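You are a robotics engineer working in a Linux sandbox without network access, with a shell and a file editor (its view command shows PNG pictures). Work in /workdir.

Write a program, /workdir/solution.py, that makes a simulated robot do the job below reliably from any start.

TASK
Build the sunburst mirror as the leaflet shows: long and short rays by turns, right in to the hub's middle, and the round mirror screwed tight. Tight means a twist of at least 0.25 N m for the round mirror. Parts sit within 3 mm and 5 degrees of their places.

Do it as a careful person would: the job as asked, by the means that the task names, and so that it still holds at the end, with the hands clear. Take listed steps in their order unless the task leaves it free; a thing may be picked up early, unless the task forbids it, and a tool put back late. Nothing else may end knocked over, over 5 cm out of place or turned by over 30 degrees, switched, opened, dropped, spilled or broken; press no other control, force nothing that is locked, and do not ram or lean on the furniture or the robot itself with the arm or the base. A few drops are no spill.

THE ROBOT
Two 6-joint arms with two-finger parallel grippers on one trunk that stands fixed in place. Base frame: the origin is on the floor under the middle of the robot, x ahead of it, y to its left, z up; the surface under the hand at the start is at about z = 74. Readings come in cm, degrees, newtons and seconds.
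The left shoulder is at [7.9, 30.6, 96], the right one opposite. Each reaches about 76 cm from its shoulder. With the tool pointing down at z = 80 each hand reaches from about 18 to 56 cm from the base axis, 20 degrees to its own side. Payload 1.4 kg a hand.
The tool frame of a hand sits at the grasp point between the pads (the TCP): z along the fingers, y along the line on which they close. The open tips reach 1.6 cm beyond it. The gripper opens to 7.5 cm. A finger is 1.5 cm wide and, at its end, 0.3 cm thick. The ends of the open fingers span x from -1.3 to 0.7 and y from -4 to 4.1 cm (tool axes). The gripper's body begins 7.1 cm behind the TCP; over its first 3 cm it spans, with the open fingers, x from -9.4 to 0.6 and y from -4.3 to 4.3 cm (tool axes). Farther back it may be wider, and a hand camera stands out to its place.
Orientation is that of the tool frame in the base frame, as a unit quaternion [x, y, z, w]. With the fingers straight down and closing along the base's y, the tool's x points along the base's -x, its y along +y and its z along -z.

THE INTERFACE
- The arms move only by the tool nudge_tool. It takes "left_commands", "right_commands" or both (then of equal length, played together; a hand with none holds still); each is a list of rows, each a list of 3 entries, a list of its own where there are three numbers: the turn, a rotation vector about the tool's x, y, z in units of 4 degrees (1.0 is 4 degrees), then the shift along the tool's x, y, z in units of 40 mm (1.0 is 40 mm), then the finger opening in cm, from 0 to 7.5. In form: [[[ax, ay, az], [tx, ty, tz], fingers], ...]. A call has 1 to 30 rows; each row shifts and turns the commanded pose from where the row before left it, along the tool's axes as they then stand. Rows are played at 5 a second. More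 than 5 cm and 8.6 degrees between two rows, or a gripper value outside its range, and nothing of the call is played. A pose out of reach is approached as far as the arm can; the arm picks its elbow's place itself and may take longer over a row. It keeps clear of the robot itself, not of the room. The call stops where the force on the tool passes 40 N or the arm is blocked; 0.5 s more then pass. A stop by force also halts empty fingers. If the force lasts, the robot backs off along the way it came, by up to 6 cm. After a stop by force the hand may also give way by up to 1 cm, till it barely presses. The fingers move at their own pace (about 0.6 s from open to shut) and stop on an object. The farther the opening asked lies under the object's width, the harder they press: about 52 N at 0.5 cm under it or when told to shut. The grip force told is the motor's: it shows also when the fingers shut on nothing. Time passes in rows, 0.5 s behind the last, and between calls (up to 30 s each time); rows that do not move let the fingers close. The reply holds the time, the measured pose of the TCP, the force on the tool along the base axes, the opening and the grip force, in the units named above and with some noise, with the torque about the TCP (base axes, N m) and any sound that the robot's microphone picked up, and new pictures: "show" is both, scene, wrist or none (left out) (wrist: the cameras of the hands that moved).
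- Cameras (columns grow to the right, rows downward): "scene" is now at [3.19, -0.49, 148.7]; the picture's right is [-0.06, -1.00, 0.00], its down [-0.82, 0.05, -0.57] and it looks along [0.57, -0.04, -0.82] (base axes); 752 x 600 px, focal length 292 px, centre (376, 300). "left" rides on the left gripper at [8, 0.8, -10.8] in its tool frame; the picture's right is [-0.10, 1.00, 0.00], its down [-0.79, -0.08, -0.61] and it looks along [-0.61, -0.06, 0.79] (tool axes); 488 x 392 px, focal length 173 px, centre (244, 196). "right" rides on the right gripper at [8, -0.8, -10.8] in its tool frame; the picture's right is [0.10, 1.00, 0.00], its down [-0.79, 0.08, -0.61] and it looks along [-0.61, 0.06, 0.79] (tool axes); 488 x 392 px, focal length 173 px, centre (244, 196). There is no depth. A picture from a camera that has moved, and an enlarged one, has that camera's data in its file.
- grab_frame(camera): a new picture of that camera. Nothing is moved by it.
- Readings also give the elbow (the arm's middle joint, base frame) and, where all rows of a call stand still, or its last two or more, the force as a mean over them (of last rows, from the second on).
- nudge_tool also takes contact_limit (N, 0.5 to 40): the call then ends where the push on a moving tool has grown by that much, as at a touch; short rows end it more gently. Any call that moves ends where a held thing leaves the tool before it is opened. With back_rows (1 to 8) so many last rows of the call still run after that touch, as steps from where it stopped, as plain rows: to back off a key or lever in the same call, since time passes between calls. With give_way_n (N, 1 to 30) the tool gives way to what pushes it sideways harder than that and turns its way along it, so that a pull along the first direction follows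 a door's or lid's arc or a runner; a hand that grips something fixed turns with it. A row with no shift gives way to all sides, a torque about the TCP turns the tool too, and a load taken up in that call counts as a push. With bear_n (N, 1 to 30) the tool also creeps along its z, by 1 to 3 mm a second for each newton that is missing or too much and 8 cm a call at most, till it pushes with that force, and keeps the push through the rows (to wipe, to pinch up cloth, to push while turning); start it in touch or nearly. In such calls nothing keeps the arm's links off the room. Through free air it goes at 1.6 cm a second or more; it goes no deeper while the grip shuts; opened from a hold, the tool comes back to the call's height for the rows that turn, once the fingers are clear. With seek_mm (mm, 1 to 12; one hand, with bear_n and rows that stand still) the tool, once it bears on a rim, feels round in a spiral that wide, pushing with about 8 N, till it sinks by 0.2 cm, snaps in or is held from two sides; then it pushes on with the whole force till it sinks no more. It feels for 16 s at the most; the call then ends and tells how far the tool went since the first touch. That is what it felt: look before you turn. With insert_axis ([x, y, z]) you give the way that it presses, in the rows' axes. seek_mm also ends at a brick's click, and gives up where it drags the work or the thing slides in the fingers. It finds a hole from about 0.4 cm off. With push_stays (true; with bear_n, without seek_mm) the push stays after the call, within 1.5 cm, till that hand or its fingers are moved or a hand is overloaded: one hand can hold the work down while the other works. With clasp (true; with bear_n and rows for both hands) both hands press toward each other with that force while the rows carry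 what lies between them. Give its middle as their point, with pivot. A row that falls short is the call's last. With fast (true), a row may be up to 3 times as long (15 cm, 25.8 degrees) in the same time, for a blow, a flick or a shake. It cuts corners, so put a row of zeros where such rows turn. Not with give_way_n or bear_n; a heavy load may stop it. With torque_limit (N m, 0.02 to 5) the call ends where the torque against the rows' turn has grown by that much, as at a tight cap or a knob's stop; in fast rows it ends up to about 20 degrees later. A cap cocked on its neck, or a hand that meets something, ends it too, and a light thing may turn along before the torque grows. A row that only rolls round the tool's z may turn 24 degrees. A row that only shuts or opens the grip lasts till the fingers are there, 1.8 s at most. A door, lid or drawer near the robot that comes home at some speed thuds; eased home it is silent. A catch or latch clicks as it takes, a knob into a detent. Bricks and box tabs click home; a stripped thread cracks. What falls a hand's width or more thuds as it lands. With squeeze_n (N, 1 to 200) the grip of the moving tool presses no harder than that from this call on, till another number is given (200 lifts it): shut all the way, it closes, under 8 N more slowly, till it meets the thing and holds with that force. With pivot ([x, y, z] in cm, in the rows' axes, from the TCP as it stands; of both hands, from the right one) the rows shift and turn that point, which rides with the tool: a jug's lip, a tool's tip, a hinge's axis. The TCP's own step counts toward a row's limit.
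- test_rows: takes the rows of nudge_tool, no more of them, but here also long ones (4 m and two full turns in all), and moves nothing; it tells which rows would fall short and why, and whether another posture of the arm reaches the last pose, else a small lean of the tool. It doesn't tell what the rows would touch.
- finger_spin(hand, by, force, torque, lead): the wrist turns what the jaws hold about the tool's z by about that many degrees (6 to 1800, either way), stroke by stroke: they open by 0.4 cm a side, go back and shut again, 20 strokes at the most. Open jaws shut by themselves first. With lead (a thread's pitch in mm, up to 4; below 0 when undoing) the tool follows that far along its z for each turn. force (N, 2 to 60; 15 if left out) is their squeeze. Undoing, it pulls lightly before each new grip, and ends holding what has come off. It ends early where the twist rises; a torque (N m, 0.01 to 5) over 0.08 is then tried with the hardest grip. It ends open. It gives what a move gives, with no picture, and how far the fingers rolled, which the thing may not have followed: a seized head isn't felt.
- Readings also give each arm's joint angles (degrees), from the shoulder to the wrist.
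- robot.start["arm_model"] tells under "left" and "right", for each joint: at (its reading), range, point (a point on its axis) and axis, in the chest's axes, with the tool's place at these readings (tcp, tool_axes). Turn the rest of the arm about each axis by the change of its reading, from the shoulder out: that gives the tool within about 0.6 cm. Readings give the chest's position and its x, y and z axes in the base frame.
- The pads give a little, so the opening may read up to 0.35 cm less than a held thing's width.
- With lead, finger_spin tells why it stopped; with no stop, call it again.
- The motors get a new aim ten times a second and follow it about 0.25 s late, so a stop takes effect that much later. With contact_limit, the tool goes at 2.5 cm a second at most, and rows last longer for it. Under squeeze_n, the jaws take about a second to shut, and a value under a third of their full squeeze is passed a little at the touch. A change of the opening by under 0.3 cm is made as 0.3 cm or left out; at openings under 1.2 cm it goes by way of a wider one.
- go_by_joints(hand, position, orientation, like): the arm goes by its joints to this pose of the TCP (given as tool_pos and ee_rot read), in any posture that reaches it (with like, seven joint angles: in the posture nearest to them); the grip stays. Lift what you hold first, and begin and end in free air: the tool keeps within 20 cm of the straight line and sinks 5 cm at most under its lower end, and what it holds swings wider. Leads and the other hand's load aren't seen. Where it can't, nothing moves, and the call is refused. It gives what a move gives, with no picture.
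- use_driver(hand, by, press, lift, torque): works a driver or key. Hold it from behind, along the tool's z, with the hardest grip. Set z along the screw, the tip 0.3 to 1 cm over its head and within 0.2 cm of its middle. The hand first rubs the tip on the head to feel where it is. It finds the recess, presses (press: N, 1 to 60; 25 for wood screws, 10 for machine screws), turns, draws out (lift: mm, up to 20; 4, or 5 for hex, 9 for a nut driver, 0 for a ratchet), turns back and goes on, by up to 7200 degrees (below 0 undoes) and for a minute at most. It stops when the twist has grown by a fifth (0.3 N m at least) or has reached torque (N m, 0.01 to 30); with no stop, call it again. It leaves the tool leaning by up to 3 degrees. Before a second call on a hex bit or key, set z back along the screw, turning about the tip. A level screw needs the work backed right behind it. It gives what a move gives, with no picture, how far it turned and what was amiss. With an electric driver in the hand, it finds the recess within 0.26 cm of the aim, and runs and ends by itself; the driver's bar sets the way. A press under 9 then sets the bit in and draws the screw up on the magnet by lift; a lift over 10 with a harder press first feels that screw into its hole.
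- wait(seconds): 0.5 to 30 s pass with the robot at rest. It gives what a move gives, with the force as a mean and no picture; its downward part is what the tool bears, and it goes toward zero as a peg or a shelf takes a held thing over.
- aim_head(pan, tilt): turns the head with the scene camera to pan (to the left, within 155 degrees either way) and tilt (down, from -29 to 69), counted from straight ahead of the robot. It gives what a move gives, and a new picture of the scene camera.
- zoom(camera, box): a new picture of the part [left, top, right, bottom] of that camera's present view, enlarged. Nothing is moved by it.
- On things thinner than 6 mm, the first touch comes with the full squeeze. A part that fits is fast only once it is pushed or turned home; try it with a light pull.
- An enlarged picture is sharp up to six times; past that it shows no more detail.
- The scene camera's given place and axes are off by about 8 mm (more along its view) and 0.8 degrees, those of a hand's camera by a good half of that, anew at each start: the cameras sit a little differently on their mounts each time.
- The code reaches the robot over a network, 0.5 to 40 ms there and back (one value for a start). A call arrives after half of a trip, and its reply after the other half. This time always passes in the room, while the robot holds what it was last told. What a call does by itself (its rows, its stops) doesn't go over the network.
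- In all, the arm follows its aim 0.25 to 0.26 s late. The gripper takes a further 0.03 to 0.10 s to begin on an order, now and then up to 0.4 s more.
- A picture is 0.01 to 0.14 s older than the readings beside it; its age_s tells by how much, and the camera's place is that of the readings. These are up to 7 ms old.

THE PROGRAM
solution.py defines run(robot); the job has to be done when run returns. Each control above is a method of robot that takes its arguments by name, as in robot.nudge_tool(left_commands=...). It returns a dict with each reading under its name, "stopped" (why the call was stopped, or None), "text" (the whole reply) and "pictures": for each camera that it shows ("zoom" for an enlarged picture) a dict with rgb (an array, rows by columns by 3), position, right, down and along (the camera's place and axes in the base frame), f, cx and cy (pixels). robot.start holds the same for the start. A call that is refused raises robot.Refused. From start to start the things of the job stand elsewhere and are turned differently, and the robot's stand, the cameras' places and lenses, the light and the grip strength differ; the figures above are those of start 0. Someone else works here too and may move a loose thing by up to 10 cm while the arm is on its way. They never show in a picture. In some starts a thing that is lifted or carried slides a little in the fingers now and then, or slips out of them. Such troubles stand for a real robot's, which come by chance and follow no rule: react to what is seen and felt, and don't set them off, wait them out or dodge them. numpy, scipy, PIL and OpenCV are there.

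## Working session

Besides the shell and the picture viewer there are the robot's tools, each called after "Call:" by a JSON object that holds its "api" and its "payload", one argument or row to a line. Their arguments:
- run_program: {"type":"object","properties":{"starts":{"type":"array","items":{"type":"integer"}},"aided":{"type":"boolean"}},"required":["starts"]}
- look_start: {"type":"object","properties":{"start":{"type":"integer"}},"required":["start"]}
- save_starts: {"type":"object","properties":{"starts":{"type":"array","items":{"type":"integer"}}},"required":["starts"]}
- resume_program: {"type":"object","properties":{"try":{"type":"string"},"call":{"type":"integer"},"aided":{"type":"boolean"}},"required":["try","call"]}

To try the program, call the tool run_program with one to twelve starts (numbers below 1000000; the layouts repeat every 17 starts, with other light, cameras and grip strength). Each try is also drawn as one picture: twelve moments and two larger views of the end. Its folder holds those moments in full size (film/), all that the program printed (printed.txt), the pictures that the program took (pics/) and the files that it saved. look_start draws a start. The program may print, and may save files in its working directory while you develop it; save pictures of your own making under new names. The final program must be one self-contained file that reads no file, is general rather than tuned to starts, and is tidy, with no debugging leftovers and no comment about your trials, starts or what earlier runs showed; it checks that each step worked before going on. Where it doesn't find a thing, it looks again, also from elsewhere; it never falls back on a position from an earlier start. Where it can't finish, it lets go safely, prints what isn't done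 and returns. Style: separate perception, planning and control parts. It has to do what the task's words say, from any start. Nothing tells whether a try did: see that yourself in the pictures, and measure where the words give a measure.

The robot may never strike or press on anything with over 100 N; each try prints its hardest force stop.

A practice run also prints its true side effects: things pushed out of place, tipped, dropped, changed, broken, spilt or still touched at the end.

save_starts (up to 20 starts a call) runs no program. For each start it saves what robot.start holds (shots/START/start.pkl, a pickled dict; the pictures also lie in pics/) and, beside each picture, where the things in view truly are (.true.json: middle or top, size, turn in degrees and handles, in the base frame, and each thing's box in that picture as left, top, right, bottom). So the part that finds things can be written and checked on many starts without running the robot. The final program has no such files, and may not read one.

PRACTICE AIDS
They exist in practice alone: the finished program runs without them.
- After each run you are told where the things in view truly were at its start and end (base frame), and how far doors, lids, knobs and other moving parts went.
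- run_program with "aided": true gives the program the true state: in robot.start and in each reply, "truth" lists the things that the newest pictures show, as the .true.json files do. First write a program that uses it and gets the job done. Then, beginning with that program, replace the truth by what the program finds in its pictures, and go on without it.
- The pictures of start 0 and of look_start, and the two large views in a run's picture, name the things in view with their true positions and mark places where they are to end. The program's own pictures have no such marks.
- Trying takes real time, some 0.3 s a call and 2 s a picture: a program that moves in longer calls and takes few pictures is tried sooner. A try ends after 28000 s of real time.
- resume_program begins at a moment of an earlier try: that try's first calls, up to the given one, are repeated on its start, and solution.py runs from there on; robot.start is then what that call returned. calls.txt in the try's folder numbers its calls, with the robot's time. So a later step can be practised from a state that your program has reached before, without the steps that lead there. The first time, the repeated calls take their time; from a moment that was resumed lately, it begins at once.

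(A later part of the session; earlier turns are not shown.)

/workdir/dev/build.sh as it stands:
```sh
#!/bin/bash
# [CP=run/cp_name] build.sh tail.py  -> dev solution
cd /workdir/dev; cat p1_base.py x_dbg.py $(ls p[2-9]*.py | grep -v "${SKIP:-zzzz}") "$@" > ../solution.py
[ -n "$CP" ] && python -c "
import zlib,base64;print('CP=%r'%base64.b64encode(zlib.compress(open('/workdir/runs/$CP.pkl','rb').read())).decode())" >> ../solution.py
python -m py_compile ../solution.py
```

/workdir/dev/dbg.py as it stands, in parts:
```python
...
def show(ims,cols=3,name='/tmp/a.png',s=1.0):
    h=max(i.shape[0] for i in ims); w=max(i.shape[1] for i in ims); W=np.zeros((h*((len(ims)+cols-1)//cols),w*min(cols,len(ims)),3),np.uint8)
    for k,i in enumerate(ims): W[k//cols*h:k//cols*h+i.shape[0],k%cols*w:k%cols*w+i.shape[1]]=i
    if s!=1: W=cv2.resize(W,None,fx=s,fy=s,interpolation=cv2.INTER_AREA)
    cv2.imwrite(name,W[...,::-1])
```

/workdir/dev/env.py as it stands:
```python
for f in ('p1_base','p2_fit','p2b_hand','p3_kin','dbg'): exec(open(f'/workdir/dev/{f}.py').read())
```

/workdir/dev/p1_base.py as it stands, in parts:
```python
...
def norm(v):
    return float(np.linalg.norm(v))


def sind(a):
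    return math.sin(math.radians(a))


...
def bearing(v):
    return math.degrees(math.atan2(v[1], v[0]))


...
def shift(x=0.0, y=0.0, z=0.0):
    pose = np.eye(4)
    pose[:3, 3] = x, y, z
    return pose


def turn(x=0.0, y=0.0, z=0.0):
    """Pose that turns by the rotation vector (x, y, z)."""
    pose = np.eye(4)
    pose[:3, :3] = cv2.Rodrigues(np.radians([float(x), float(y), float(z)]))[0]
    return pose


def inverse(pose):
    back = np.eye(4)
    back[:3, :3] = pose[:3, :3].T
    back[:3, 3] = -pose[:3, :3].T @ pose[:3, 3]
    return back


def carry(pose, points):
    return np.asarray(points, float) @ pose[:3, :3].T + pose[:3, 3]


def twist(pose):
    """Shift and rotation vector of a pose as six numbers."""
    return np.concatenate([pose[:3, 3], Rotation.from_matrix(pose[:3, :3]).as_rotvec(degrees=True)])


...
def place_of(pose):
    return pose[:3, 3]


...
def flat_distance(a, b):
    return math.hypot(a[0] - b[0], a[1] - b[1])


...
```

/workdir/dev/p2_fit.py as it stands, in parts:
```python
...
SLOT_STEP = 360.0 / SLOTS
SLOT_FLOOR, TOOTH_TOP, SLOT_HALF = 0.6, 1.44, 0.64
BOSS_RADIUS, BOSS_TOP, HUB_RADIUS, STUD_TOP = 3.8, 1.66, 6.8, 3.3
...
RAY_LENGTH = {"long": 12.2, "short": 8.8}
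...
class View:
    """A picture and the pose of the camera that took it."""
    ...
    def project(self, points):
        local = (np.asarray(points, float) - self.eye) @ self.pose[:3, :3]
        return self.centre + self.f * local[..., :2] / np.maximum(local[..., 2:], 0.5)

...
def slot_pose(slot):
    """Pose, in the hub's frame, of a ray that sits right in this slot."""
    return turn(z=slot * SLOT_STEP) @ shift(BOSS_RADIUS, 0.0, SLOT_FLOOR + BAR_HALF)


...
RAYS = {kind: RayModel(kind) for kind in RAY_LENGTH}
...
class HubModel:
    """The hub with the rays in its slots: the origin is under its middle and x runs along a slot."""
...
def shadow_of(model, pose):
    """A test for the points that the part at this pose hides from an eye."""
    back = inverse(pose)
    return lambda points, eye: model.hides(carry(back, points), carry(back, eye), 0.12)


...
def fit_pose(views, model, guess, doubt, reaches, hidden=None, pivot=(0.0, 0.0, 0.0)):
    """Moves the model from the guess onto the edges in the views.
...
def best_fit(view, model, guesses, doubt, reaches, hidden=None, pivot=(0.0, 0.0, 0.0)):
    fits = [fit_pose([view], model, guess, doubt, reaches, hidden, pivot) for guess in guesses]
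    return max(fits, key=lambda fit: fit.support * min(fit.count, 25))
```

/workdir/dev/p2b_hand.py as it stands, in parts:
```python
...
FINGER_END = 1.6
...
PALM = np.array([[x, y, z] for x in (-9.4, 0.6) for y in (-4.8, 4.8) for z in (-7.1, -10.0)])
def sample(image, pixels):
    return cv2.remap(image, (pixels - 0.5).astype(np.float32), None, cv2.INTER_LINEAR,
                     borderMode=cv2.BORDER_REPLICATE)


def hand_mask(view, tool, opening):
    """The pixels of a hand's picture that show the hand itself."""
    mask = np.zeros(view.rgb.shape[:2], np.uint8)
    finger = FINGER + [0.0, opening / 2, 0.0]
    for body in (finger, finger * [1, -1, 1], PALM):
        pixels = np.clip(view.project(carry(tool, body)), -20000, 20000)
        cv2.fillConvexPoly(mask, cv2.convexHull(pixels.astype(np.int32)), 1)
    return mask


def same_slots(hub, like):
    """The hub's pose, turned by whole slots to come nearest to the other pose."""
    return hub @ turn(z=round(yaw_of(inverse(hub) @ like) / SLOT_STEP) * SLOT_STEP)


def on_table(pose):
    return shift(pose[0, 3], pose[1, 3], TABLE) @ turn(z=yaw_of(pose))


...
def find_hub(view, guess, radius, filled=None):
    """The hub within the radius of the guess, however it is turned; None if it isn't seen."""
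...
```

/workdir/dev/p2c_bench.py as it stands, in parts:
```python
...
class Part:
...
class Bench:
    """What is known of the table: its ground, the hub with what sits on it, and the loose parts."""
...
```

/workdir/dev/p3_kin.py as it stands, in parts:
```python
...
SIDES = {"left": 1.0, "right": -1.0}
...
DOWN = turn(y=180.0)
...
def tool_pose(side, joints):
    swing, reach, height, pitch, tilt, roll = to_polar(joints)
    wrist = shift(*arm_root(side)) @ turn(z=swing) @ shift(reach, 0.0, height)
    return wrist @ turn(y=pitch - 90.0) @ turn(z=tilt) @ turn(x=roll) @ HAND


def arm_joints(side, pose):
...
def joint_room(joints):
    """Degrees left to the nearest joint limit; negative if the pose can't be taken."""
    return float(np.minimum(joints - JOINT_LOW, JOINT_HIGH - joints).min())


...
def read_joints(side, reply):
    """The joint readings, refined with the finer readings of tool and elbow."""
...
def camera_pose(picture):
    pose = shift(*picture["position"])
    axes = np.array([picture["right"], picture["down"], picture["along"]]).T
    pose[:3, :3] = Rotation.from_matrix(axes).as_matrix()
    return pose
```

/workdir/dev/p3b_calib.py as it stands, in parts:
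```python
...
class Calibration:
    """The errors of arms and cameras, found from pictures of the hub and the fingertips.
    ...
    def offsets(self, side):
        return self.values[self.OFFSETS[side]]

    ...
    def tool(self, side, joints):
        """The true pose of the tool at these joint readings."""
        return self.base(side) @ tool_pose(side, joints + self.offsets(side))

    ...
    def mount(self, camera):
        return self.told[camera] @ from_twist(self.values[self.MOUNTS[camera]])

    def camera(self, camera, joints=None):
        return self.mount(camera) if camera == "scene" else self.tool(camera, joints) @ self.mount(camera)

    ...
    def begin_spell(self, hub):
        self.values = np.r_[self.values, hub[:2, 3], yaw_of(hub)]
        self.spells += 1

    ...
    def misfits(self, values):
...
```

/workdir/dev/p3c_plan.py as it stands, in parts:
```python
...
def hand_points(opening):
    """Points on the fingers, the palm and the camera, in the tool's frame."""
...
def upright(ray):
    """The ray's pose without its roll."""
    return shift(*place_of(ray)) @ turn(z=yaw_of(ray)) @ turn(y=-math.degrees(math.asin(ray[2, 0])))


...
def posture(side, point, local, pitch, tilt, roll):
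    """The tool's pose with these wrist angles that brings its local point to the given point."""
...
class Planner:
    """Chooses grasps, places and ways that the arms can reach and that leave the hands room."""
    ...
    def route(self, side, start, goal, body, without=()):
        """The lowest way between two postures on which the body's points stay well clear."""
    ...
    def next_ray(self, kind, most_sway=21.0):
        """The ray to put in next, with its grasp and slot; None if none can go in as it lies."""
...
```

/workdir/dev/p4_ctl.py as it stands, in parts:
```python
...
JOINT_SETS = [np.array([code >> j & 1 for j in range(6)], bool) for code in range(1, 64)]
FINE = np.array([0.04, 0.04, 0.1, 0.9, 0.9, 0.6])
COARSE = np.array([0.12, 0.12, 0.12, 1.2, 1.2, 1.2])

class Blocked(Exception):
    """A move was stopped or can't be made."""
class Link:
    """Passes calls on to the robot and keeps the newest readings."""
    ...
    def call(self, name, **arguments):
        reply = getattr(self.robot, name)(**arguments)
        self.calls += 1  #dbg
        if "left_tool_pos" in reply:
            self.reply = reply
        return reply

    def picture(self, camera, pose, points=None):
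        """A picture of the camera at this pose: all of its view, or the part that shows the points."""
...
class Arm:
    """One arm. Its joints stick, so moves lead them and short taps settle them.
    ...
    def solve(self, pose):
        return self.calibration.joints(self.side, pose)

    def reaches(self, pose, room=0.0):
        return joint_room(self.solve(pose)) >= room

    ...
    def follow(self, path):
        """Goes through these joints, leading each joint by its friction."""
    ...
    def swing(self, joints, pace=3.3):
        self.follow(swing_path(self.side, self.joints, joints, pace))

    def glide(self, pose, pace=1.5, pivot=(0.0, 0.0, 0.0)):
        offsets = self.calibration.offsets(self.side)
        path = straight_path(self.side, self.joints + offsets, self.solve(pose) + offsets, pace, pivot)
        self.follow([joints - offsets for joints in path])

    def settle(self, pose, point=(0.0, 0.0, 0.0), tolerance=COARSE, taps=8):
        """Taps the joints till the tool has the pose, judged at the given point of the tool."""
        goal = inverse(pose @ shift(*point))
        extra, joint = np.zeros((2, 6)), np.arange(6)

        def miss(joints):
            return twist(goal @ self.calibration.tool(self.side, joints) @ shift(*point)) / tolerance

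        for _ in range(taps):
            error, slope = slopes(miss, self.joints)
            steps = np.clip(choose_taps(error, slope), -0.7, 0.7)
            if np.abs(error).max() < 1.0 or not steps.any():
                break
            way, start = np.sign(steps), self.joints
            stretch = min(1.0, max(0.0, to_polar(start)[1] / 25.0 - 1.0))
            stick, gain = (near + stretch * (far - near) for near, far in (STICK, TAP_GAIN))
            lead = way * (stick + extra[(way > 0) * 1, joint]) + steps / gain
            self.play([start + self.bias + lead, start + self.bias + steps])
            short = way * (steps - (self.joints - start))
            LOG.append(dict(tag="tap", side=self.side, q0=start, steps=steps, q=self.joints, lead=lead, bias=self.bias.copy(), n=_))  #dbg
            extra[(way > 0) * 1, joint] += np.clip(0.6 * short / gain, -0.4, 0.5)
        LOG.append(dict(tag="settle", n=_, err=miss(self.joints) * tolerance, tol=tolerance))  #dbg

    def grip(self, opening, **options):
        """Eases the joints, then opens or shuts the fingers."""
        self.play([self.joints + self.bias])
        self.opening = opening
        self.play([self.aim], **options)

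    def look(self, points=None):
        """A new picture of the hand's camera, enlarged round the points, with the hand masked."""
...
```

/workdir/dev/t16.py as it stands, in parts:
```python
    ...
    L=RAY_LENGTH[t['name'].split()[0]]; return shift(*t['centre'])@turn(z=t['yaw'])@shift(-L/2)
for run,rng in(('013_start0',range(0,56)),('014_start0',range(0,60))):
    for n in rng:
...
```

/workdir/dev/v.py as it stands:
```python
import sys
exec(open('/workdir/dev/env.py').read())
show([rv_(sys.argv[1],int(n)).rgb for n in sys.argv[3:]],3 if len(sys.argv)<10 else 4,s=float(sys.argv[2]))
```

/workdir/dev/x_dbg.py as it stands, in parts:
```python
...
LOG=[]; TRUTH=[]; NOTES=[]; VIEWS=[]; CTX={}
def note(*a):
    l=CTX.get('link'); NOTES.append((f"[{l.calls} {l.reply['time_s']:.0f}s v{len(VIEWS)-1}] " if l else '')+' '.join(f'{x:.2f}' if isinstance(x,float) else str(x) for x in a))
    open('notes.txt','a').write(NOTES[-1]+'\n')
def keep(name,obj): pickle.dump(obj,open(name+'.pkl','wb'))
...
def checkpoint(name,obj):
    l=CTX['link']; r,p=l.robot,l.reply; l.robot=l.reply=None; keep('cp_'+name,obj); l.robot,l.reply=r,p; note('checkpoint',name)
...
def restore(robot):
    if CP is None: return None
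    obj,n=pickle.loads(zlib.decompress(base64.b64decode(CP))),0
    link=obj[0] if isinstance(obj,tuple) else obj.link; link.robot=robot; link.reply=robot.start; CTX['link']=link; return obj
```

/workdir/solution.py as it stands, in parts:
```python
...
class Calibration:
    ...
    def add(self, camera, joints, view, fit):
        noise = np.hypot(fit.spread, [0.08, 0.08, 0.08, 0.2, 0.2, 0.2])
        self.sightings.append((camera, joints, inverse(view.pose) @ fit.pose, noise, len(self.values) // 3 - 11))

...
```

```bash
cd /workdir/dev; cat > p2d_track.py <<'E'
# ---------------------------------------------------------------------------
# Perception: close looks with a hand's camera
# ---------------------------------------------------------------------------

WIDE = (0.7, 0.5, 0.4, 0.3, 0.2, 0.1, 0.06, 0.06)
NARROW = (0.2, 0.15, 0.1, 0.06, 0.06)


def outline_points(part, margin):
    """Points round a part, to aim a camera by."""
    points = carry(part.pose, part.model.hull)
    return np.concatenate([points + offset for offset in np.r_[np.eye(3), -np.eye(3)] * margin])


def locate_ray(view, ray, hidden=None):
    """Fits a lying ray to a close view."""
    pivot, doubt = (4.0, 0.0, 0.0), [0.7, 0.7, 0.3, 2.0, 1.5, 3.0]
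    fit = fit_pose([view], ray.model, ray.pose, doubt, WIDE, hidden, pivot)
    if fit.support < 0.85:
        guesses = [ray.pose @ shift(x, y) @ turn(x=roll) for x in (0.0, -0.8, 0.8) for y in (0.0, -0.7, 0.7) for roll in (0.0, 45.0)]
        fit = best_fit(view, ray.model, guesses, doubt, WIDE, hidden, pivot)
    return fit


def locate_disc(view, part, hidden=None):
    """Fits the lying plate or mirror to a close view."""
    guesses = [shift(x, y) @ part.pose for x in (0.0, -0.7, 0.7) for y in (0.0, -0.7, 0.7)]
    return best_fit(view, part.model, guesses, [1.0, 1.0, 0.4, 1.5, 1.5, 0.01], WIDE, hidden)


def locate_held_ray(view, kind, tool, held, loose):
    """Fits the ray in the fingers. A loose one may have slid or rolled since it was last seen."""
    guess = tool @ held
    pivot = carry(inverse(held), PINCH - [0.0, 0.0, 0.5]) * [1, 0, 0]
    fit = best_fit(view, RAYS[kind], [guess @ shift(x) for x in (0.0, -0.3, 0.3)], [0.3, 0.1, 0.1, 0.5, 0.7, 0.5], NARROW, None, pivot)
    if loose or fit.support < 0.75:
        about = shift(*pivot)
        guesses = [guess @ about @ shift(x, 0.0, z) @ turn(y=pitch) @ inverse(about)
                   for x in (0.0, -0.6, 0.6, -1.2, 1.2) for z in (0.0, -0.4) for pitch in (0.0, -6.0, 6.0, 14.0)]
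        slid = best_fit(view, RAYS[kind], guesses, [0.5, 0.1, 0.25, 1.0, 3.0, 0.5], WIDE[2:], None, pivot)
        fit = slid if slid.support > fit.support + 0.05 else fit
    return fit


def locate_hub(view, pose, filled, hidden=None, ray_weight=0.15):
    """Fits the hub, with the rays that it holds, to a close view."""
    model = HubModel(filled, ray_weight)
    fit = fit_pose([view], model, pose, [0.5, 0.5, 0.2, 0.6, 0.6, 2.0], (0.5, 0.3, 0.2, 0.1, 0.06, 0.06), hidden)
    if fit.support < 0.65:
        guesses = [pose @ shift(x, y, z) for x in (0.0, -0.7, 0.7) for y in (0.0, -0.7, 0.7) for z in (-0.3, 0.3)]
        fit = best_fit(view, model, guesses + [fit.pose], [0.7, 0.7, 0.4, 1.0, 1.0, 2.0], WIDE[1:], hidden)
    return fit


E
cat > p5_job.py <<'E'
# ---------------------------------------------------------------------------
# Control: the steps of the job
# ---------------------------------------------------------------------------

SLOT_DEPTH = TOOTH_TOP - SLOT_FLOOR


class Lost(Exception):
    """A part isn't where it was expected."""


class Hands:
    """Both arms, one at work at a time, and the moves that all steps share."""

    def __init__(self, robot):
        self.link = Link(robot)
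        CTX['link'] = self.link  #dbg
        self.calibration = Calibration({
            side: inverse(tool_pose(side, read_joints(side, robot.start))) @ camera_pose(robot.start["pictures"][side])
            for side in SIDES})
        self.arms = {side: Arm(self.link, side, self.calibration) for side in SIDES}
        self.bench = Bench()
        self.planner = Planner(self.calibration, self.bench)
        self.load = None

    @staticmethod
    def rest(side):
        return arm_joints(side, shift(14.0, 57.0 * SIDES[side], 100.0) @ turn(z=75.0 * SIDES[side]) @ DOWN)

    def park(self, arm):
        if np.abs(arm.joints - self.rest(arm.side)).max() > 5.0:
            self.go(arm, self.rest(arm.side))

    def take_arm(self, side):
        for other in self.arms.values():
            if other.side != side:
                self.park(other)
        return self.arms[side]

    def go(self, arm, joints):
        body = hand_points(arm.opening)
        if self.load:
            body = np.concatenate([body, carry(self.load.pose, self.load.model.hull)])
        path = self.planner.route(arm.side, arm.joints, joints, body)
        if path is None:
            raise Blocked("no free way")
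        arm.follow(path)

    def travel(self, arm, pose):
        joints = arm.solve(pose)
        if joint_room(joints) < -8.0:
            raise Blocked("out of reach")
        self.go(arm, joints)

    def back_off(self, arm, distance):
        """Draws the hand back along its fingers."""
        arm.glide(arm.pose @ shift(z=-distance), 1.5)

    def check_load(self, arm, least):
        if arm.width < least:
            self.load = None
            raise Lost("a part slipped from the fingers")


class RayWork:
    """Picks up rays and puts them into their slots."""

    def __init__(self, hands):
        self.hands, self.bench, self.planner = hands, hands.bench, hands.planner

    def pick(self, ray, grasp):
        arm = self.hands.take_arm(grasp.side)
        for _ in range(3):
            arm.opening = grasp.opening
            self.hands.travel(arm, grasp.pose(upright(ray.pose)) @ shift(z=-4.0))
            fit = locate_ray(arm.look(outline_points(ray, 1.5)), ray)
            note("ray", grasp.style, grasp.sway, grasp.opening, twist(inverse(ray.pose) @ fit.pose), fit.support, fit.count)  #dbg
            if fit.support < 0.6 or fit.count < 25:
                raise Lost("a ray isn't where it was seen")
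            moved, ray.pose = norm(twist(inverse(ray.pose) @ fit.pose)[:3]), fit.pose
            if moved < 1.2:
                break
        pose = grasp.pose(upright(ray.pose))
        arm.glide(pose, 1.0)
        arm.settle(pose, PINCH)
        arm.grip(0.0)
        note("  width", arm.width, twist(inverse(pose) @ arm.pose))  #dbg
        self.bench.loose.remove(ray)
        slid = twist(grasp.hold @ inverse(arm.pose) @ ray.pose)[:3] * [1, 0, 1]
        self.hands.load = Part(ray.kind, inverse(grasp.hold) @ shift(*slid))
        self.hands.check_load(arm, 0.8)
        arm.glide(shift(z=2.0) @ arm.pose, 1.0)
        return arm

    def sight(self, arm, slot, held, loose):
        """One picture of the held ray and the hub; gives both fits."""
        load, hub = self.hands.load, self.bench.hub
        self.hands.check_load(arm, 0.8)
        near = Part("hub", hub.pose @ turn(z=slot * SLOT_STEP) @ shift(1.0) @ np.diag([0.8, 0.9, 1.0, 1.0]))
        view = arm.look(np.concatenate([outline_points(near, 0.5), outline_points(Part(load.kind, arm.pose @ held), 0.8)]))
        ray = locate_held_ray(view, load.kind, arm.pose, held, loose)
        seat = locate_hub(view, hub.pose, self.bench.filled, shadow_of(load.model, ray.pose))
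        note("   held", twist(inverse(held) @ inverse(arm.pose) @ ray.pose), ray.support, ray.count, "hub", twist(inverse(hub.pose) @ seat.pose), seat.support, seat.count)  #dbg
        if seat.support < 0.5 or seat.count < 25 or ray.support < 0.5:
            raise Lost("the hub or the held ray isn't seen")
        load.pose = inverse(arm.pose) @ ray.pose
        return seat.pose

    def insert(self, arm, slot):
        """Lines the ray up over its slot, lowers it short of the middle, then pushes it in."""
        load, hub = self.hands.load, self.bench.hub
        held = load.pose

        def goal(seat, gap, rise):
            return seat @ slot_pose(slot) @ shift(gap, 0.0, rise) @ inverse(load.pose)

        self.hands.travel(arm, goal(hub.pose, 0.45, SLOT_DEPTH + 1.5))
        for attempt in range(12):
            seat = self.sight(arm, slot, held, attempt == 0)
            hub.pose = on_table(seat)
            if attempt == 0:
                held = load.pose
            off = twist(inverse(seat @ slot_pose(slot)) @ arm.pose @ load.pose)
            note("     off", off)  #dbg
            aligned = abs(off[1] + 1.3 * sind(off[5])) < 0.08 and abs(off[5]) < 1.5 and 0.15 < off[0] < 0.8
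            if off[2] < SLOT_DEPTH - 0.3:
                break
            if aligned and off[2] < SLOT_DEPTH + 0.5:
                arm.glide(shift(z=0.15 - off[2]) @ arm.pose, 0.35)
                continue
            pose = goal(seat, 0.45, SLOT_DEPTH + 0.2)
            if off[2] > SLOT_DEPTH + 0.8:
                arm.glide(pose, 0.8)
            arm.settle(pose @ load.pose @ shift(1.2), load.pose @ shift(1.2), [0.12, 0.04, 0.1, 1.2, 0.9, 0.7])
        else:
            raise Blocked("a ray won't go into its slot")
        arm.glide(goal(seat, -0.25, 0.2), 0.3)
        arm.grip(2.2)
        self.hands.load = None
        self.bench.filled[slot] = load.kind
        self.hands.back_off(arm, 4.0)


E
python - <<'E'
s=open('/workdir/dev/p4_ctl.py').read()
s=s.replace('''    def settle(self, pose, point=(0.0, 0.0, 0.0), tolerance=COARSE, taps=8):
        """Taps the joints till the tool has the pose, judged at the given point of the tool."""
        goal = inverse(pose @ shift(*point))
''','''    def settle(self, pose, local, tolerance=COARSE, taps=8):
        """Taps the joints till the frame that rides on the tool at local has the pose."""
        goal = inverse(pose)
''').replace("self.calibration.tool(self.side, joints) @ shift(*point))","self.calibration.tool(self.side, joints) @ local)")
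s=s.replace("FINE = np.array([0.04, 0.04, 0.1, 0.9, 0.9, 0.6])\n","")
open('/workdir/dev/p4_ctl.py','w').write(s)
s=open('/workdir/dev/p5_job.py').read()
s=s.replace("arm.settle(pose, PINCH)","arm.settle(pose @ shift(*PINCH), shift(*PINCH))")
open('/workdir/dev/p5_job.py','w').write(s)
E
cat > e9lib.py <<'E'
def calibrate(H,arm,n=8):
    cal=H.calibration; views=[]
    for pitch,tilt,roll,far in((175,0,-100,19),(180,15,-55,22),(155,0,-10,19),(180,0,0,17),(180,-15,55,22),(175,0,100,19),(160,-12,75,20),(160,12,-75,20))[:n]:
        local=place_of(cal.mount(arm.side))+far*np.array([-.15,0,.99])
        for p in range(pitch,120,-6):
            pose=posture(arm.side,place_of(cal.hub()),local,p,tilt,roll)
            if arm.reaches(pose,2): break
        else: continue
        H.travel(arm,pose)
        v=arm.look(np.r_[outline_points(Part('hub',cal.hub()),4.0 if not views else 1.5)]); f=find_hub(v,cal.hub(),4.0 if not views else 1.5); views.append(v)
        if f is None: note('no hub'); continue
        note('cal',arm.side,p,twist(inverse(cal.hub())@same_slots(f.pose,cal.hub())),f.support,f.count)
        cal.add(arm.side,arm.joints,v,f); cal.solve()
    note('offsets',cal.offsets(arm.side),cal.values[cal.BASES[arm.side]],cal.values[cal.MOUNTS[arm.side]],'hub',twist(cal.hub()),'rms',cal.misfits(cal.values).std())
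    H.bench.hub.pose=cal.hub()
def truth_of(name,near=None):
    T=[t for t in TRUTH if name in t['name']]
    if near is not None: T.sort(key=lambda t:flat_distance(t['centre'],near))
    return T[0] if T else None
def tray(t):
    L=RAY_LENGTH[t['name'].split()[0]]; return shift(*t['centre'])@turn(z=t['yaw'])@turn(y=-3.5*(t['centre'][2]!=76))@shift(-L/2)
def report():
    h=truth_of('hub')
    if h:
        R=[(flat_distance(t['centre'],h['centre'])-RAY_LENGTH[t['name'].split()[0]]/2-BOSS_RADIUS,t['centre'][2],t['tilt'],bearing(np.subtract(t['centre'],h['centre']))) for t in TRUTH if 'ray' in t['name'] and flat_distance(t['centre'],h['centre'])<12]
        note('TRUE hub',h['centre'],h['yaw'],'gaps',' '.join(f'{b:.0f}:{a:.2f}'+(f'/{z}/{t}' if (z,t%90)!=(75.2,0) else '') for a,z,t,b in R))
def move_hub(H,arm,goal):
    hub=H.bench.hub.pose; stud=np.array([.1,0,FINGER_END-1.0]); top=carry(hub,[0,0,STUD_TOP]); best=None
    for roll in range(-110,111,10):
        for pitch in range(180,130,-5):
            a=posture(arm.side,top,stud,pitch,0,roll); b=shift(*goal[:2]-place_of(hub)[:2])@a
            room=min(joint_room(arm.solve(x)) for x in(a,b,shift(z=5)@a,shift(z=5)@b))
            if room>1:
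                c=(180-pitch)*(1+abs(sind(roll)))-min(room,15)*.3
                if best is None or c<best[0]: best=(c,a,b,pitch,roll)
                break
    _,a,b=best[:3]; arm.opening=3.0; H.travel(arm,shift(z=3.5)@a)
    f=locate_hub(arm.look(outline_points(H.bench.hub,1)),hub,{}); d=place_of(f.pose)-place_of(hub); a=shift(*d)@a; b=shift(z=d[2])@b
    arm.glide(a,1.0); arm.settle(a@shift(*stud),shift(*stud)); arm.grip(0.0); note('stud width',arm.width,place_of(arm.pose)-place_of(a)); held=inverse(a)@f.pose
    arm.glide(b,1.5,stud); note('end',place_of(arm.pose)-place_of(b)); arm.grip(3.0); hub=on_table(arm.pose@held); arm.glide(shift(z=4)@arm.pose)
    f=find_hub(arm.look(outline_points(Part('hub',hub),2)),hub,2.0); note('hub after',twist(inverse(hub)@f.pose),f.support); H.bench.hub.pose=on_table(f.pose); H.calibration.begin_spell(H.bench.hub.pose)
def first(robot):
    H=Hands(robot); cal=H.calibration; link=H.link; b=H.bench
    for h,a in H.arms.items(): a.swing(H.rest(h))
    r=link.call('aim_head',pan=0,tilt=58); cal.told['scene']=camera_pose(r['pictures']['scene']); things=r['truth']
    t=[t for t in things if 'hub' in t['name']][0]; b.hub=Part('hub',shift(*t['centre'][:2],74)@turn(z=t['yaw']))
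    b.loose=[Part(t['name'].split()[0],tray(t)) for t in things if 'ray' in t['name']]+[Part('plate',shift(*t['centre'][:2],74.8)) for t in things if 'plate' in t['name']]+[Part('mirror',shift(39.6,36.1,74.8))]
    note([t['name'] for t in things if 'ray' not in t['name']])
    v=View(link.picture('scene',cal.camera('scene'),outline_points(b.hub,4)),cal.camera('scene')); f=find_hub(v,b.hub.pose,2.5); cal.begin_spell(same_slots(f.pose,b.hub.pose)); cal.add('scene',None,v,f)
    arm=H.take_arm('left'); calibrate(H,arm)
    move_hub(H,arm,np.array([40,-4.5])); calibrate(H,arm,4); calibrate(H,H.take_arm('right'))
    checkpoint('hub',H); return H
E
cat > e9.py <<'E'
def run(robot):
    H=restore(robot) or first(robot); W=RayWork(H)
    try:
        for kind in RAYS:
            while (n:=H.planner.next_ray(kind)):
                ray,g,slot=n; note('SLOT',slot,kind); arm=W.pick(ray,g); W.insert(arm,slot); arm.look(); report()
            checkpoint(kind,H)
        H.park(arm); H.link.picture('scene',None); report()
    finally: keep('log',LOG)
E
./build.sh e9lib.py e9.py
```

```text
(no output)
```

Call:
{"api": "run_program", "payload": {
  "starts": [0],
  "aided": true
}}

```text
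start 0: the program crashed; ended at 190 s after 114 calls; force stops 0; side effects: sun ray4 is still touched; picture: runs/016_start0/film.png
truly, at the start (base frame, cm): slotted hub middle [42.0, -12.9, 75.6], turned 119.0 degrees; long ray middle [28.3, 27.4, 76.0], turned 77.0 degrees; short ray middle [23.0, -28.4, 75.0], turned 88.0 degrees; long ray middle [32.6, 26.4, 76.0], turned 77.0 degrees; short ray middle [31.6, -31.4, 76.0], turned -90.0 degrees; long ray middle [36.8, 25.4, 76.0], turned 77.0 degrees; short ray middle [36.0, -31.4, 76.0], turned -90.0 degrees; long ray middle [41.0, 24.4, 76.0], turned 77.0 degrees; short ray middle [40.3, -31.4, 76.0], turned -90.0 degrees; long ray middle [45.3, 23.5, 76.0], turned 77.0 degrees; short ray middle [44.7, -31.4, 76.0], turned -90.0 degrees; long ray middle [49.5, 22.5, 76.0], turned 77.0 degrees; short ray middle [49.0, -31.4, 76.0], turned -90.0 degrees; long ray middle [53.7, 21.5, 76.0], turned 77.0 degrees; short ray middle [53.4, -31.4, 76.0], turned -90.0 degrees; pearl rimmed plate middle [28.7, -45.8, 75.5], turned 2.0 degrees
truly, at the end (base frame, cm): slotted hub middle [40.3, -6.6, 75.6], turned 120.0 degrees; long ray middle [43.8, 2.6, 75.2], turned 70.0 degrees; short ray middle [23.0, -28.4, 75.0], turned 88.0 degrees; long ray middle [33.0, -13.3, 75.2], turned -138.0 degrees; short ray middle [31.6, -31.4, 76.0], turned -90.0 degrees; long ray middle [35.1, 2.2, 77.8], turned 120.0 degrees; short ray middle [36.0, -31.4, 76.0], turned -90.0 degrees; short ray middle [40.3, -31.4, 76.0], turned -90.0 degrees; short ray middle [44.7, -31.4, 76.0], turned -90.0 degrees; short ray middle [49.0, -31.4, 76.0], turned -90.0 degrees; short ray middle [53.4, -31.4, 76.0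], turned -90.0 degrees; pearl rimmed plate middle [28.7, -45.8, 75.5], turned 2.0 degrees; long ray board middle [42.4, 28.3, 75.8], turned -103.0 degrees; short ray board middle [40.8, -39.5, 75.8], turned -90.0 degrees; leaflet middle [74.1, -16.6, 87.3], turned -101.0 degrees
Traceback (most recent call last):
  File "solution.py", line 1408, in run
    ray,g,slot=n; note('SLOT',slot,kind); arm=W.pick(ray,g); W.insert(arm,slot); arm.look(); report()
                                                             ~~~~~~~~^^^^^^^^^^
  File "solution.py", line 1326, in insert
    seat = self.sight(arm, slot, held, attempt == 0)
  File "solution.py", line 1312, in sight
    raise Lost("the hub or the held ray isn't seen")
sol.Lost: the hub or the held ray isn't seen
```

```bash
cd /workdir/dev; cut -c1-200 ../runs/016_start0/notes.txt; wc -l ../solution.py; ls
```

```text
[3 8s v-1] ['slotted hub', 'pearl rimmed plate']
[7 17s v0] cal left 169 [ 0.41  1.91 -0.19 -1.14 -1.83 -2.91] 0.98 222
[9 20s v1] cal left 156 [ 0.22 -0.7   0.15 -0.86 -0.27  0.6 ] 0.89 218
[11 23s v2] cal left 149 [ 0.08 -0.39 -0.09 -0.47  0.38  0.3 ] 0.90 224
[13 25s v3] cal left 150 [ 0.02  0.22 -0.02 -0.14  0.06  0.01] 0.86 205
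[15 28s v4] cal left 162 [ 0.13 -0.15  0.01  0.2   0.23  0.23] 0.86 219
[17 32s v5] cal left 175 [ 0.13  0.07 -0.05 -0.07 -0.14 -0.05] 0.97 242
[19 35s v6] cal left 160 [ 0.2  -0.15 -0.03  0.19  0.2   0.4 ] 0.89 220
[21 41s v7] cal left 160 [ 0.1  -0.27 -0.08 -0.01 -0.15  0.27] 0.91 227
[21 41s v7] offsets [ 1.02 -0.29  0.48 -0.79 -2.47 -2.09] [ 0.01  0.22 -0.04  0.7  -0.35  0.12] [-0.15  0.24  0.37 -0.09 -0.65 -0.54] hub [ 42.76 -12.84  74.     0.     0.   119.21] rms 0.81
[26 48s v8] stud width 0.76 [-0.09 -0.12  0.16]
[27 50s v8] end [ 0.48 -1.57  1.08]
[31 53s v9] hub after [-0.36 -0.51  0.04  0.29  0.26  1.38] 0.92
[33 55s v10] cal left 175 [ 0.13  0.07 -0.06  0.18  0.14 -0.19] 0.99 238
[35 58s v11] cal left 168 [-0.05  0.15 -0.05 -0.01 -0.36 -0.19] 0.92 233
[37 62s v12] cal left 155 [-0.07 -0.13 -0.02  0.08 -0.    0.17] 0.91 227
[39 64s v13] cal left 162 [-0.08  0.11  0.    0.   -0.19 -0.17] 0.95 222
[39 64s v13] offsets [ 0.93 -0.15  0.59 -0.91 -2.53 -2.24] [ 0.02  0.24  0.12  0.67 -0.53  0.11] [-0.12  0.13  0.41 -0.14 -0.63 -0.54] hub [ 40.92  -6.59  74.     0.     0.   120.72] rms 0.80
[44 82s v14] cal right 175 [-0.11  0.75  0.36  0.45  1.31 -1.3 ] 0.97 229
[46 85s v15] cal right 180 [-0.23  0.25 -0.03  0.65 -0.02 -0.31] 0.95 244
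[48 89s v16] cal right 155 [ 0.26 -0.37  0.05 -0.25 -0.08 -0.24] 0.95 231
[50 91s v17] cal right 180 [-0.16 -0.05  0.18  0.3   0.07 -0.24] 0.97 224
[52 95s v18] cal right 180 [-0.14 -0.1   0.05  0.03 -0.01 -0.18] 0.95 241
[54 98s v19] cal right 175 [ 0.16 -0.04 -0.02 -0.13 -0.4  -0.15] 0.98 235
[56 102s v20] cal right 160 [ 0.19 -0.01 -0.06 -0.12 -0.02  0.28] 0.94 233
[58 108s v21] cal right 160 [ 0.16  0.01  0.   -0.13 -0.29  0.29] 0.95 236
[58 108s v21] offsets [-0.53  0.32  1.06 -2.15  1.36 -1.9 ] [ 0.09  0.06  0.21 -0.16 -0.37 -0.06] [ 0.05 -0.12 -0.09 -0.18  0.08 -0.03] hub [ 40.8   -6.7   74.     0.     0.   120.64] rms 0.85
[58 108s v21] checkpoint hub
[58 108s v21] SLOT 12 long
[62 121s v22] ray ('left', False, 0.0) 0.00 3.60 [-0.13 -0.1  -0.18 -1.93 -0.22 -0.38] 0.98 98
[65 124s v22]   width 1.09 [-0.18  0.11  0.06 -0.47  0.1  -0.41]
[68 131s v23]    held [ 0.13 -0.04 -0.05 -0.29  0.02 -0.16] 0.98 38 hub [ 0.05  0.22 -0.01 -0.14 -0.12  0.06] 0.96 126
[68 131s v23]      off [ 0.79 -0.28  2.41 -0.25  0.34 -0.08]
[72 134s v24]    held [ 0.   -0.   -0.01 -0.01 -0.1  -0.09] 1.00 43 hub [ 0.03 -0.13 -0.   -0.11 -0.1   0.02] 0.97 123
[72 134s v24]      off [ 0.39  0.04  1.05 -0.67 -0.93 -0.3 ]
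[74 136s v25]    held [ 0.   -0.   -0.02 -0.02 -0.08 -0.04] 0.96 41 hub [ 0.04 -0.04 -0.   -0.05 -0.09  0.06] 0.96 120
[74 136s v25]      off [ 0.37 -0.02  0.35 -1.   -0.79 -0.25]
[79 141s v26] TRUE hub [40.3, -6.7, 75.6] 121.00 gaps 69:0.04
[79 141s v26] SLOT 4 long
[81 145s v27] ray ('left', False, 15.0) 0.00 3.60 [ 0.29 -0.09 -0.33 -1.51 -0.98 -0.07] 0.96 99
[86 150s v27]   width 1.11 [-0.05  0.06  0.01 -0.23  0.06  0.06]
[90 161s v28]    held [-0.01 -0.07  0.06  0.11  0.07  0.07] 1.00 39 hub [-0.17  0.12 -0.05  0.08  0.06 -0.25] 0.97 114
[90 161s v28]      off [ 0.4  -0.24  2.44  0.19  0.29  0.36]
[99 170s v29]    held [-0.02  0.    0.02  0.21  0.13  0.03] 1.00 47 hub [ 0.04 -0.23 -0.01  0.15  0.08  0.31] 0.99 104
[99 170s v29]      off [ 0.63 -0.06  1.09  0.29 -0.19 -0.32]
[101 171s v30]    held [-0.02  0.01  0.02  0.11 -0.05  0.16] 0.98 44 hub [ 0.09  0.07 -0.05  0.05 -0.01 -0.69] 0.99 113
[101 171s v30]      off [ 0.6  -0.05 -0.1  -0.05 -0.44  0.45]
[106 177s v31] TRUE hub [40.3, -6.6, 75.6] 120.00 gaps 69:-0.06 -137:0.01
[106 177s v31] SLOT 0 long
[108 181s v32] ray ('left', True, 0.0) 0.00 3.60 [ 0.35 -0.05 -0.24 -0.22  0.07  0.08] 0.95 89
[111 185s v32]   width 1.09 [-0.12 -0.02  0.01  0.1   0.04 -0.01]
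[114 190s v33]    held [-0.12  0.07  0.12  0.    0.19 -0.41] 0.87 42 hub [ 0.09  0.2  -0.2  -0.23  0.54  0.39] 0.55 23
1411 ../solution.py
build.sh
dbg.py
e1.py
e2.py
e3.py
e4.py
e5.py
e6.py
e7.py
e7lib.py
e8.py
e9.py
e9lib.py
env.py
kin0.py
kin1.py
lib0.py
meas_hub.py
mont.py
p1_base.py
p2_fit.py
p2b_hand.py
p2c_bench.py
p2d_track.py
p3_kin.py
p3b_calib.py
p3c_plan.py
p4_ctl.py
p5_job.py
plot.py
t1.py
t10.py
t11.py
t12.py
t13.py
t14.py
t15.py
t16.py
t17.py
t18.py
t19.py
t2.py
t3.py
t4.py
t5.py
t6.py
t7.py
t8.py
t9.py
v.py
x_ctl0.py
x_dbg.py
```

```bash
cd /workdir/dev; sed -i "s/'p3_kin','dbg'/'p2c_bench','p2d_track','p3_kin','p3b_calib','p3c_plan','dbg'/" env.py; python v.py 016_start0 1 24 29 32 33 31 27
```

```text
(no output)
```

View /tmp/a.png

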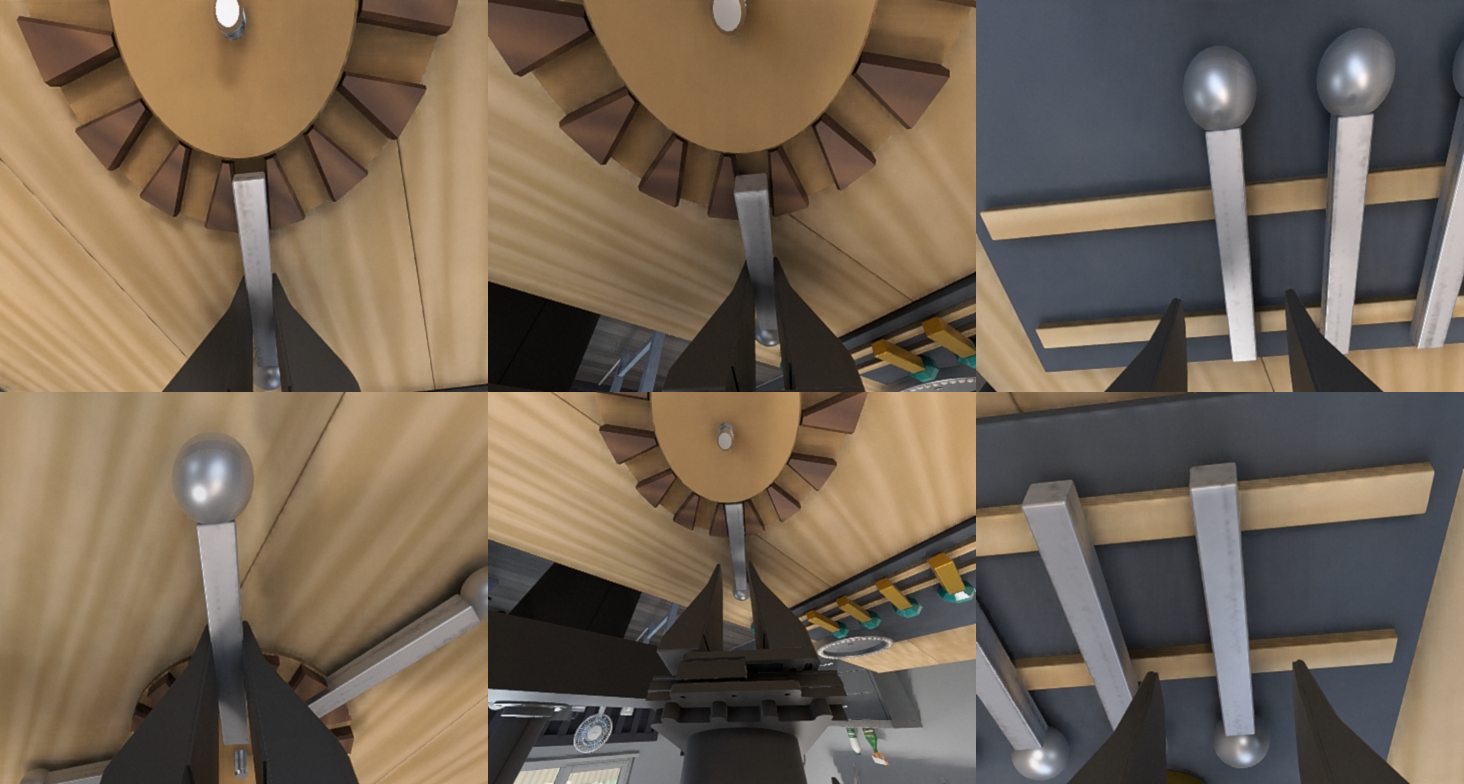

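```bash
cd /workdir/dev; python - <<'E'
s=open('p2b_hand.py').read()
s=s.replace('''    for body in (finger, finger * [1, -1, 1], PALM):''','''    for body in [part * [1, side, 1] for part in (finger[:8], finger[4:]) for side in (1, -1)] + [PALM]:''')
open('p2b_hand.py','w').write(s)
E
cat > t20.py <<'E'
exec(open('env.py').read())
ims=[]
for n in (33,32,14,8):
    v=rv_('016_start0',n); im=cv2.resize((255*(v.rgb/255.)**.5).astype(np.uint8),None,fx=1.5,fy=1.5); m=cv2.resize(v.mask,None,fx=1.5,fy=1.5,interpolation=0)
    cv2.drawContours(im,cv2.findContours(m,cv2.RETR_LIST,cv2.CHAIN_APPROX_NONE)[0],-1,(255,0,0),1); ims.append(im)
show(ims,2)
E
python t20.py
```

```text
(no output)
```

View /tmp/a.png

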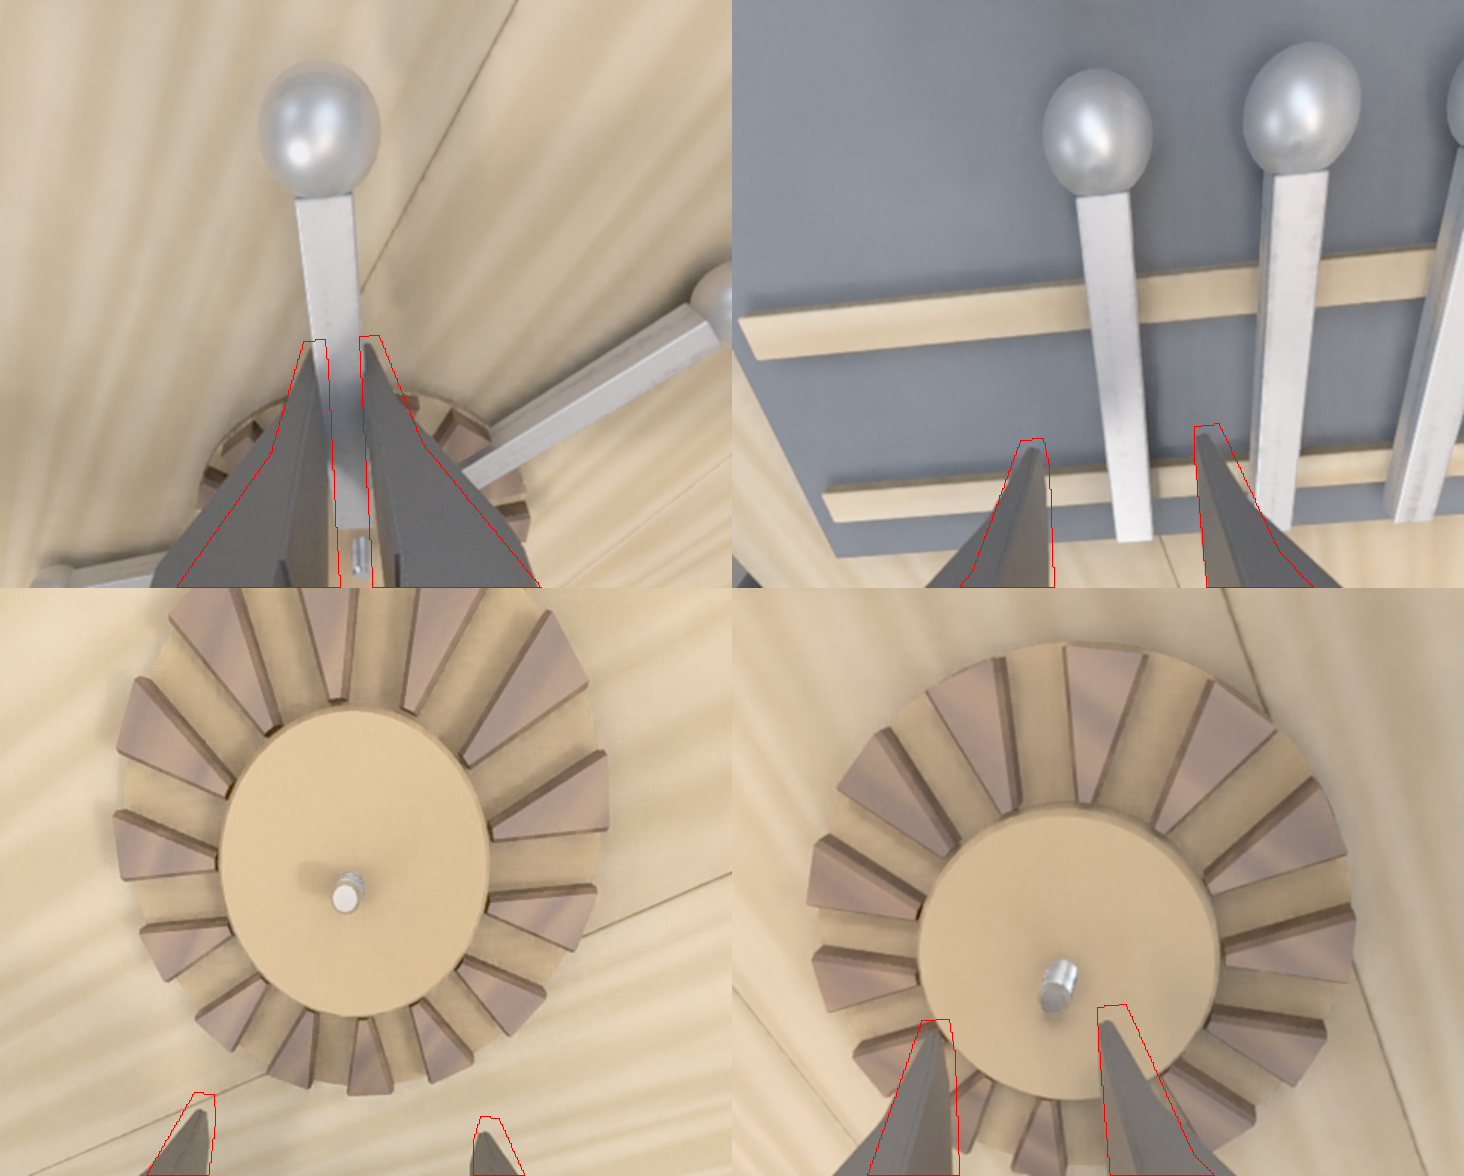

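```bash
cd /workdir/dev; cat > t21.py <<'E'
exec(open('env.py').read())
V=[rv_('014_start0',n) for n in range(0,125)]
import collections
G=collections.defaultdict(list)
for v in V:
    if 'tool' in v.rec: G[(v.rec['side'],round(v.f),round(v.rec['w'],1))].append(v)
print({k:len(g) for k,g in G.items()})
ims=[]
for k,g in G.items():
    if len(g)<5 or k[1]>200: continue
    v=g[0]; light=np.percentile([u.smooth.max(2) for u in g],80,axis=0).astype(np.float32)
    yy,zz=np.meshgrid(np.arange(-7,7,.02),np.arange(2.5,-9,-.02)); xx=np.interp(zz,[-7.1,-1.5,1.7],[-.6,-.2,.9])
    im=sample(light,v.project(carry(v.rec['tool'],np.stack([xx,yy,zz],-1)))); im=np.repeat((255*(im/255)**.5).astype(np.uint8)[...,None],3,2)
    im[25::50,::4]=(255,0,0)
    for s in(-1,1):
        for t in range(5): im[::4,int((7+s*(k[2]/2+t))/.02)]=(0,255,0)
    ims.append(im)
show(ims,2)
E
python t21.py
```

```text
{('left', 320, 3.6): 5, ('left', 320, 1.1): 30, ('left', 173, 2.2): 7, ('left', 346, 3.0): 14, ('left', 346, 0.7): 7, ('left', 173, 3.0): 7, ('left', 320, 3.5): 2, ('right', 320, 3.6): 5, ('right', 320, 1.1): 40, ('right', 173, 2.2): 4, ('right', 346, 3.0): 2, ('right', 346, 0.8): 1, ('right', 173, 3.0): 1}
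```

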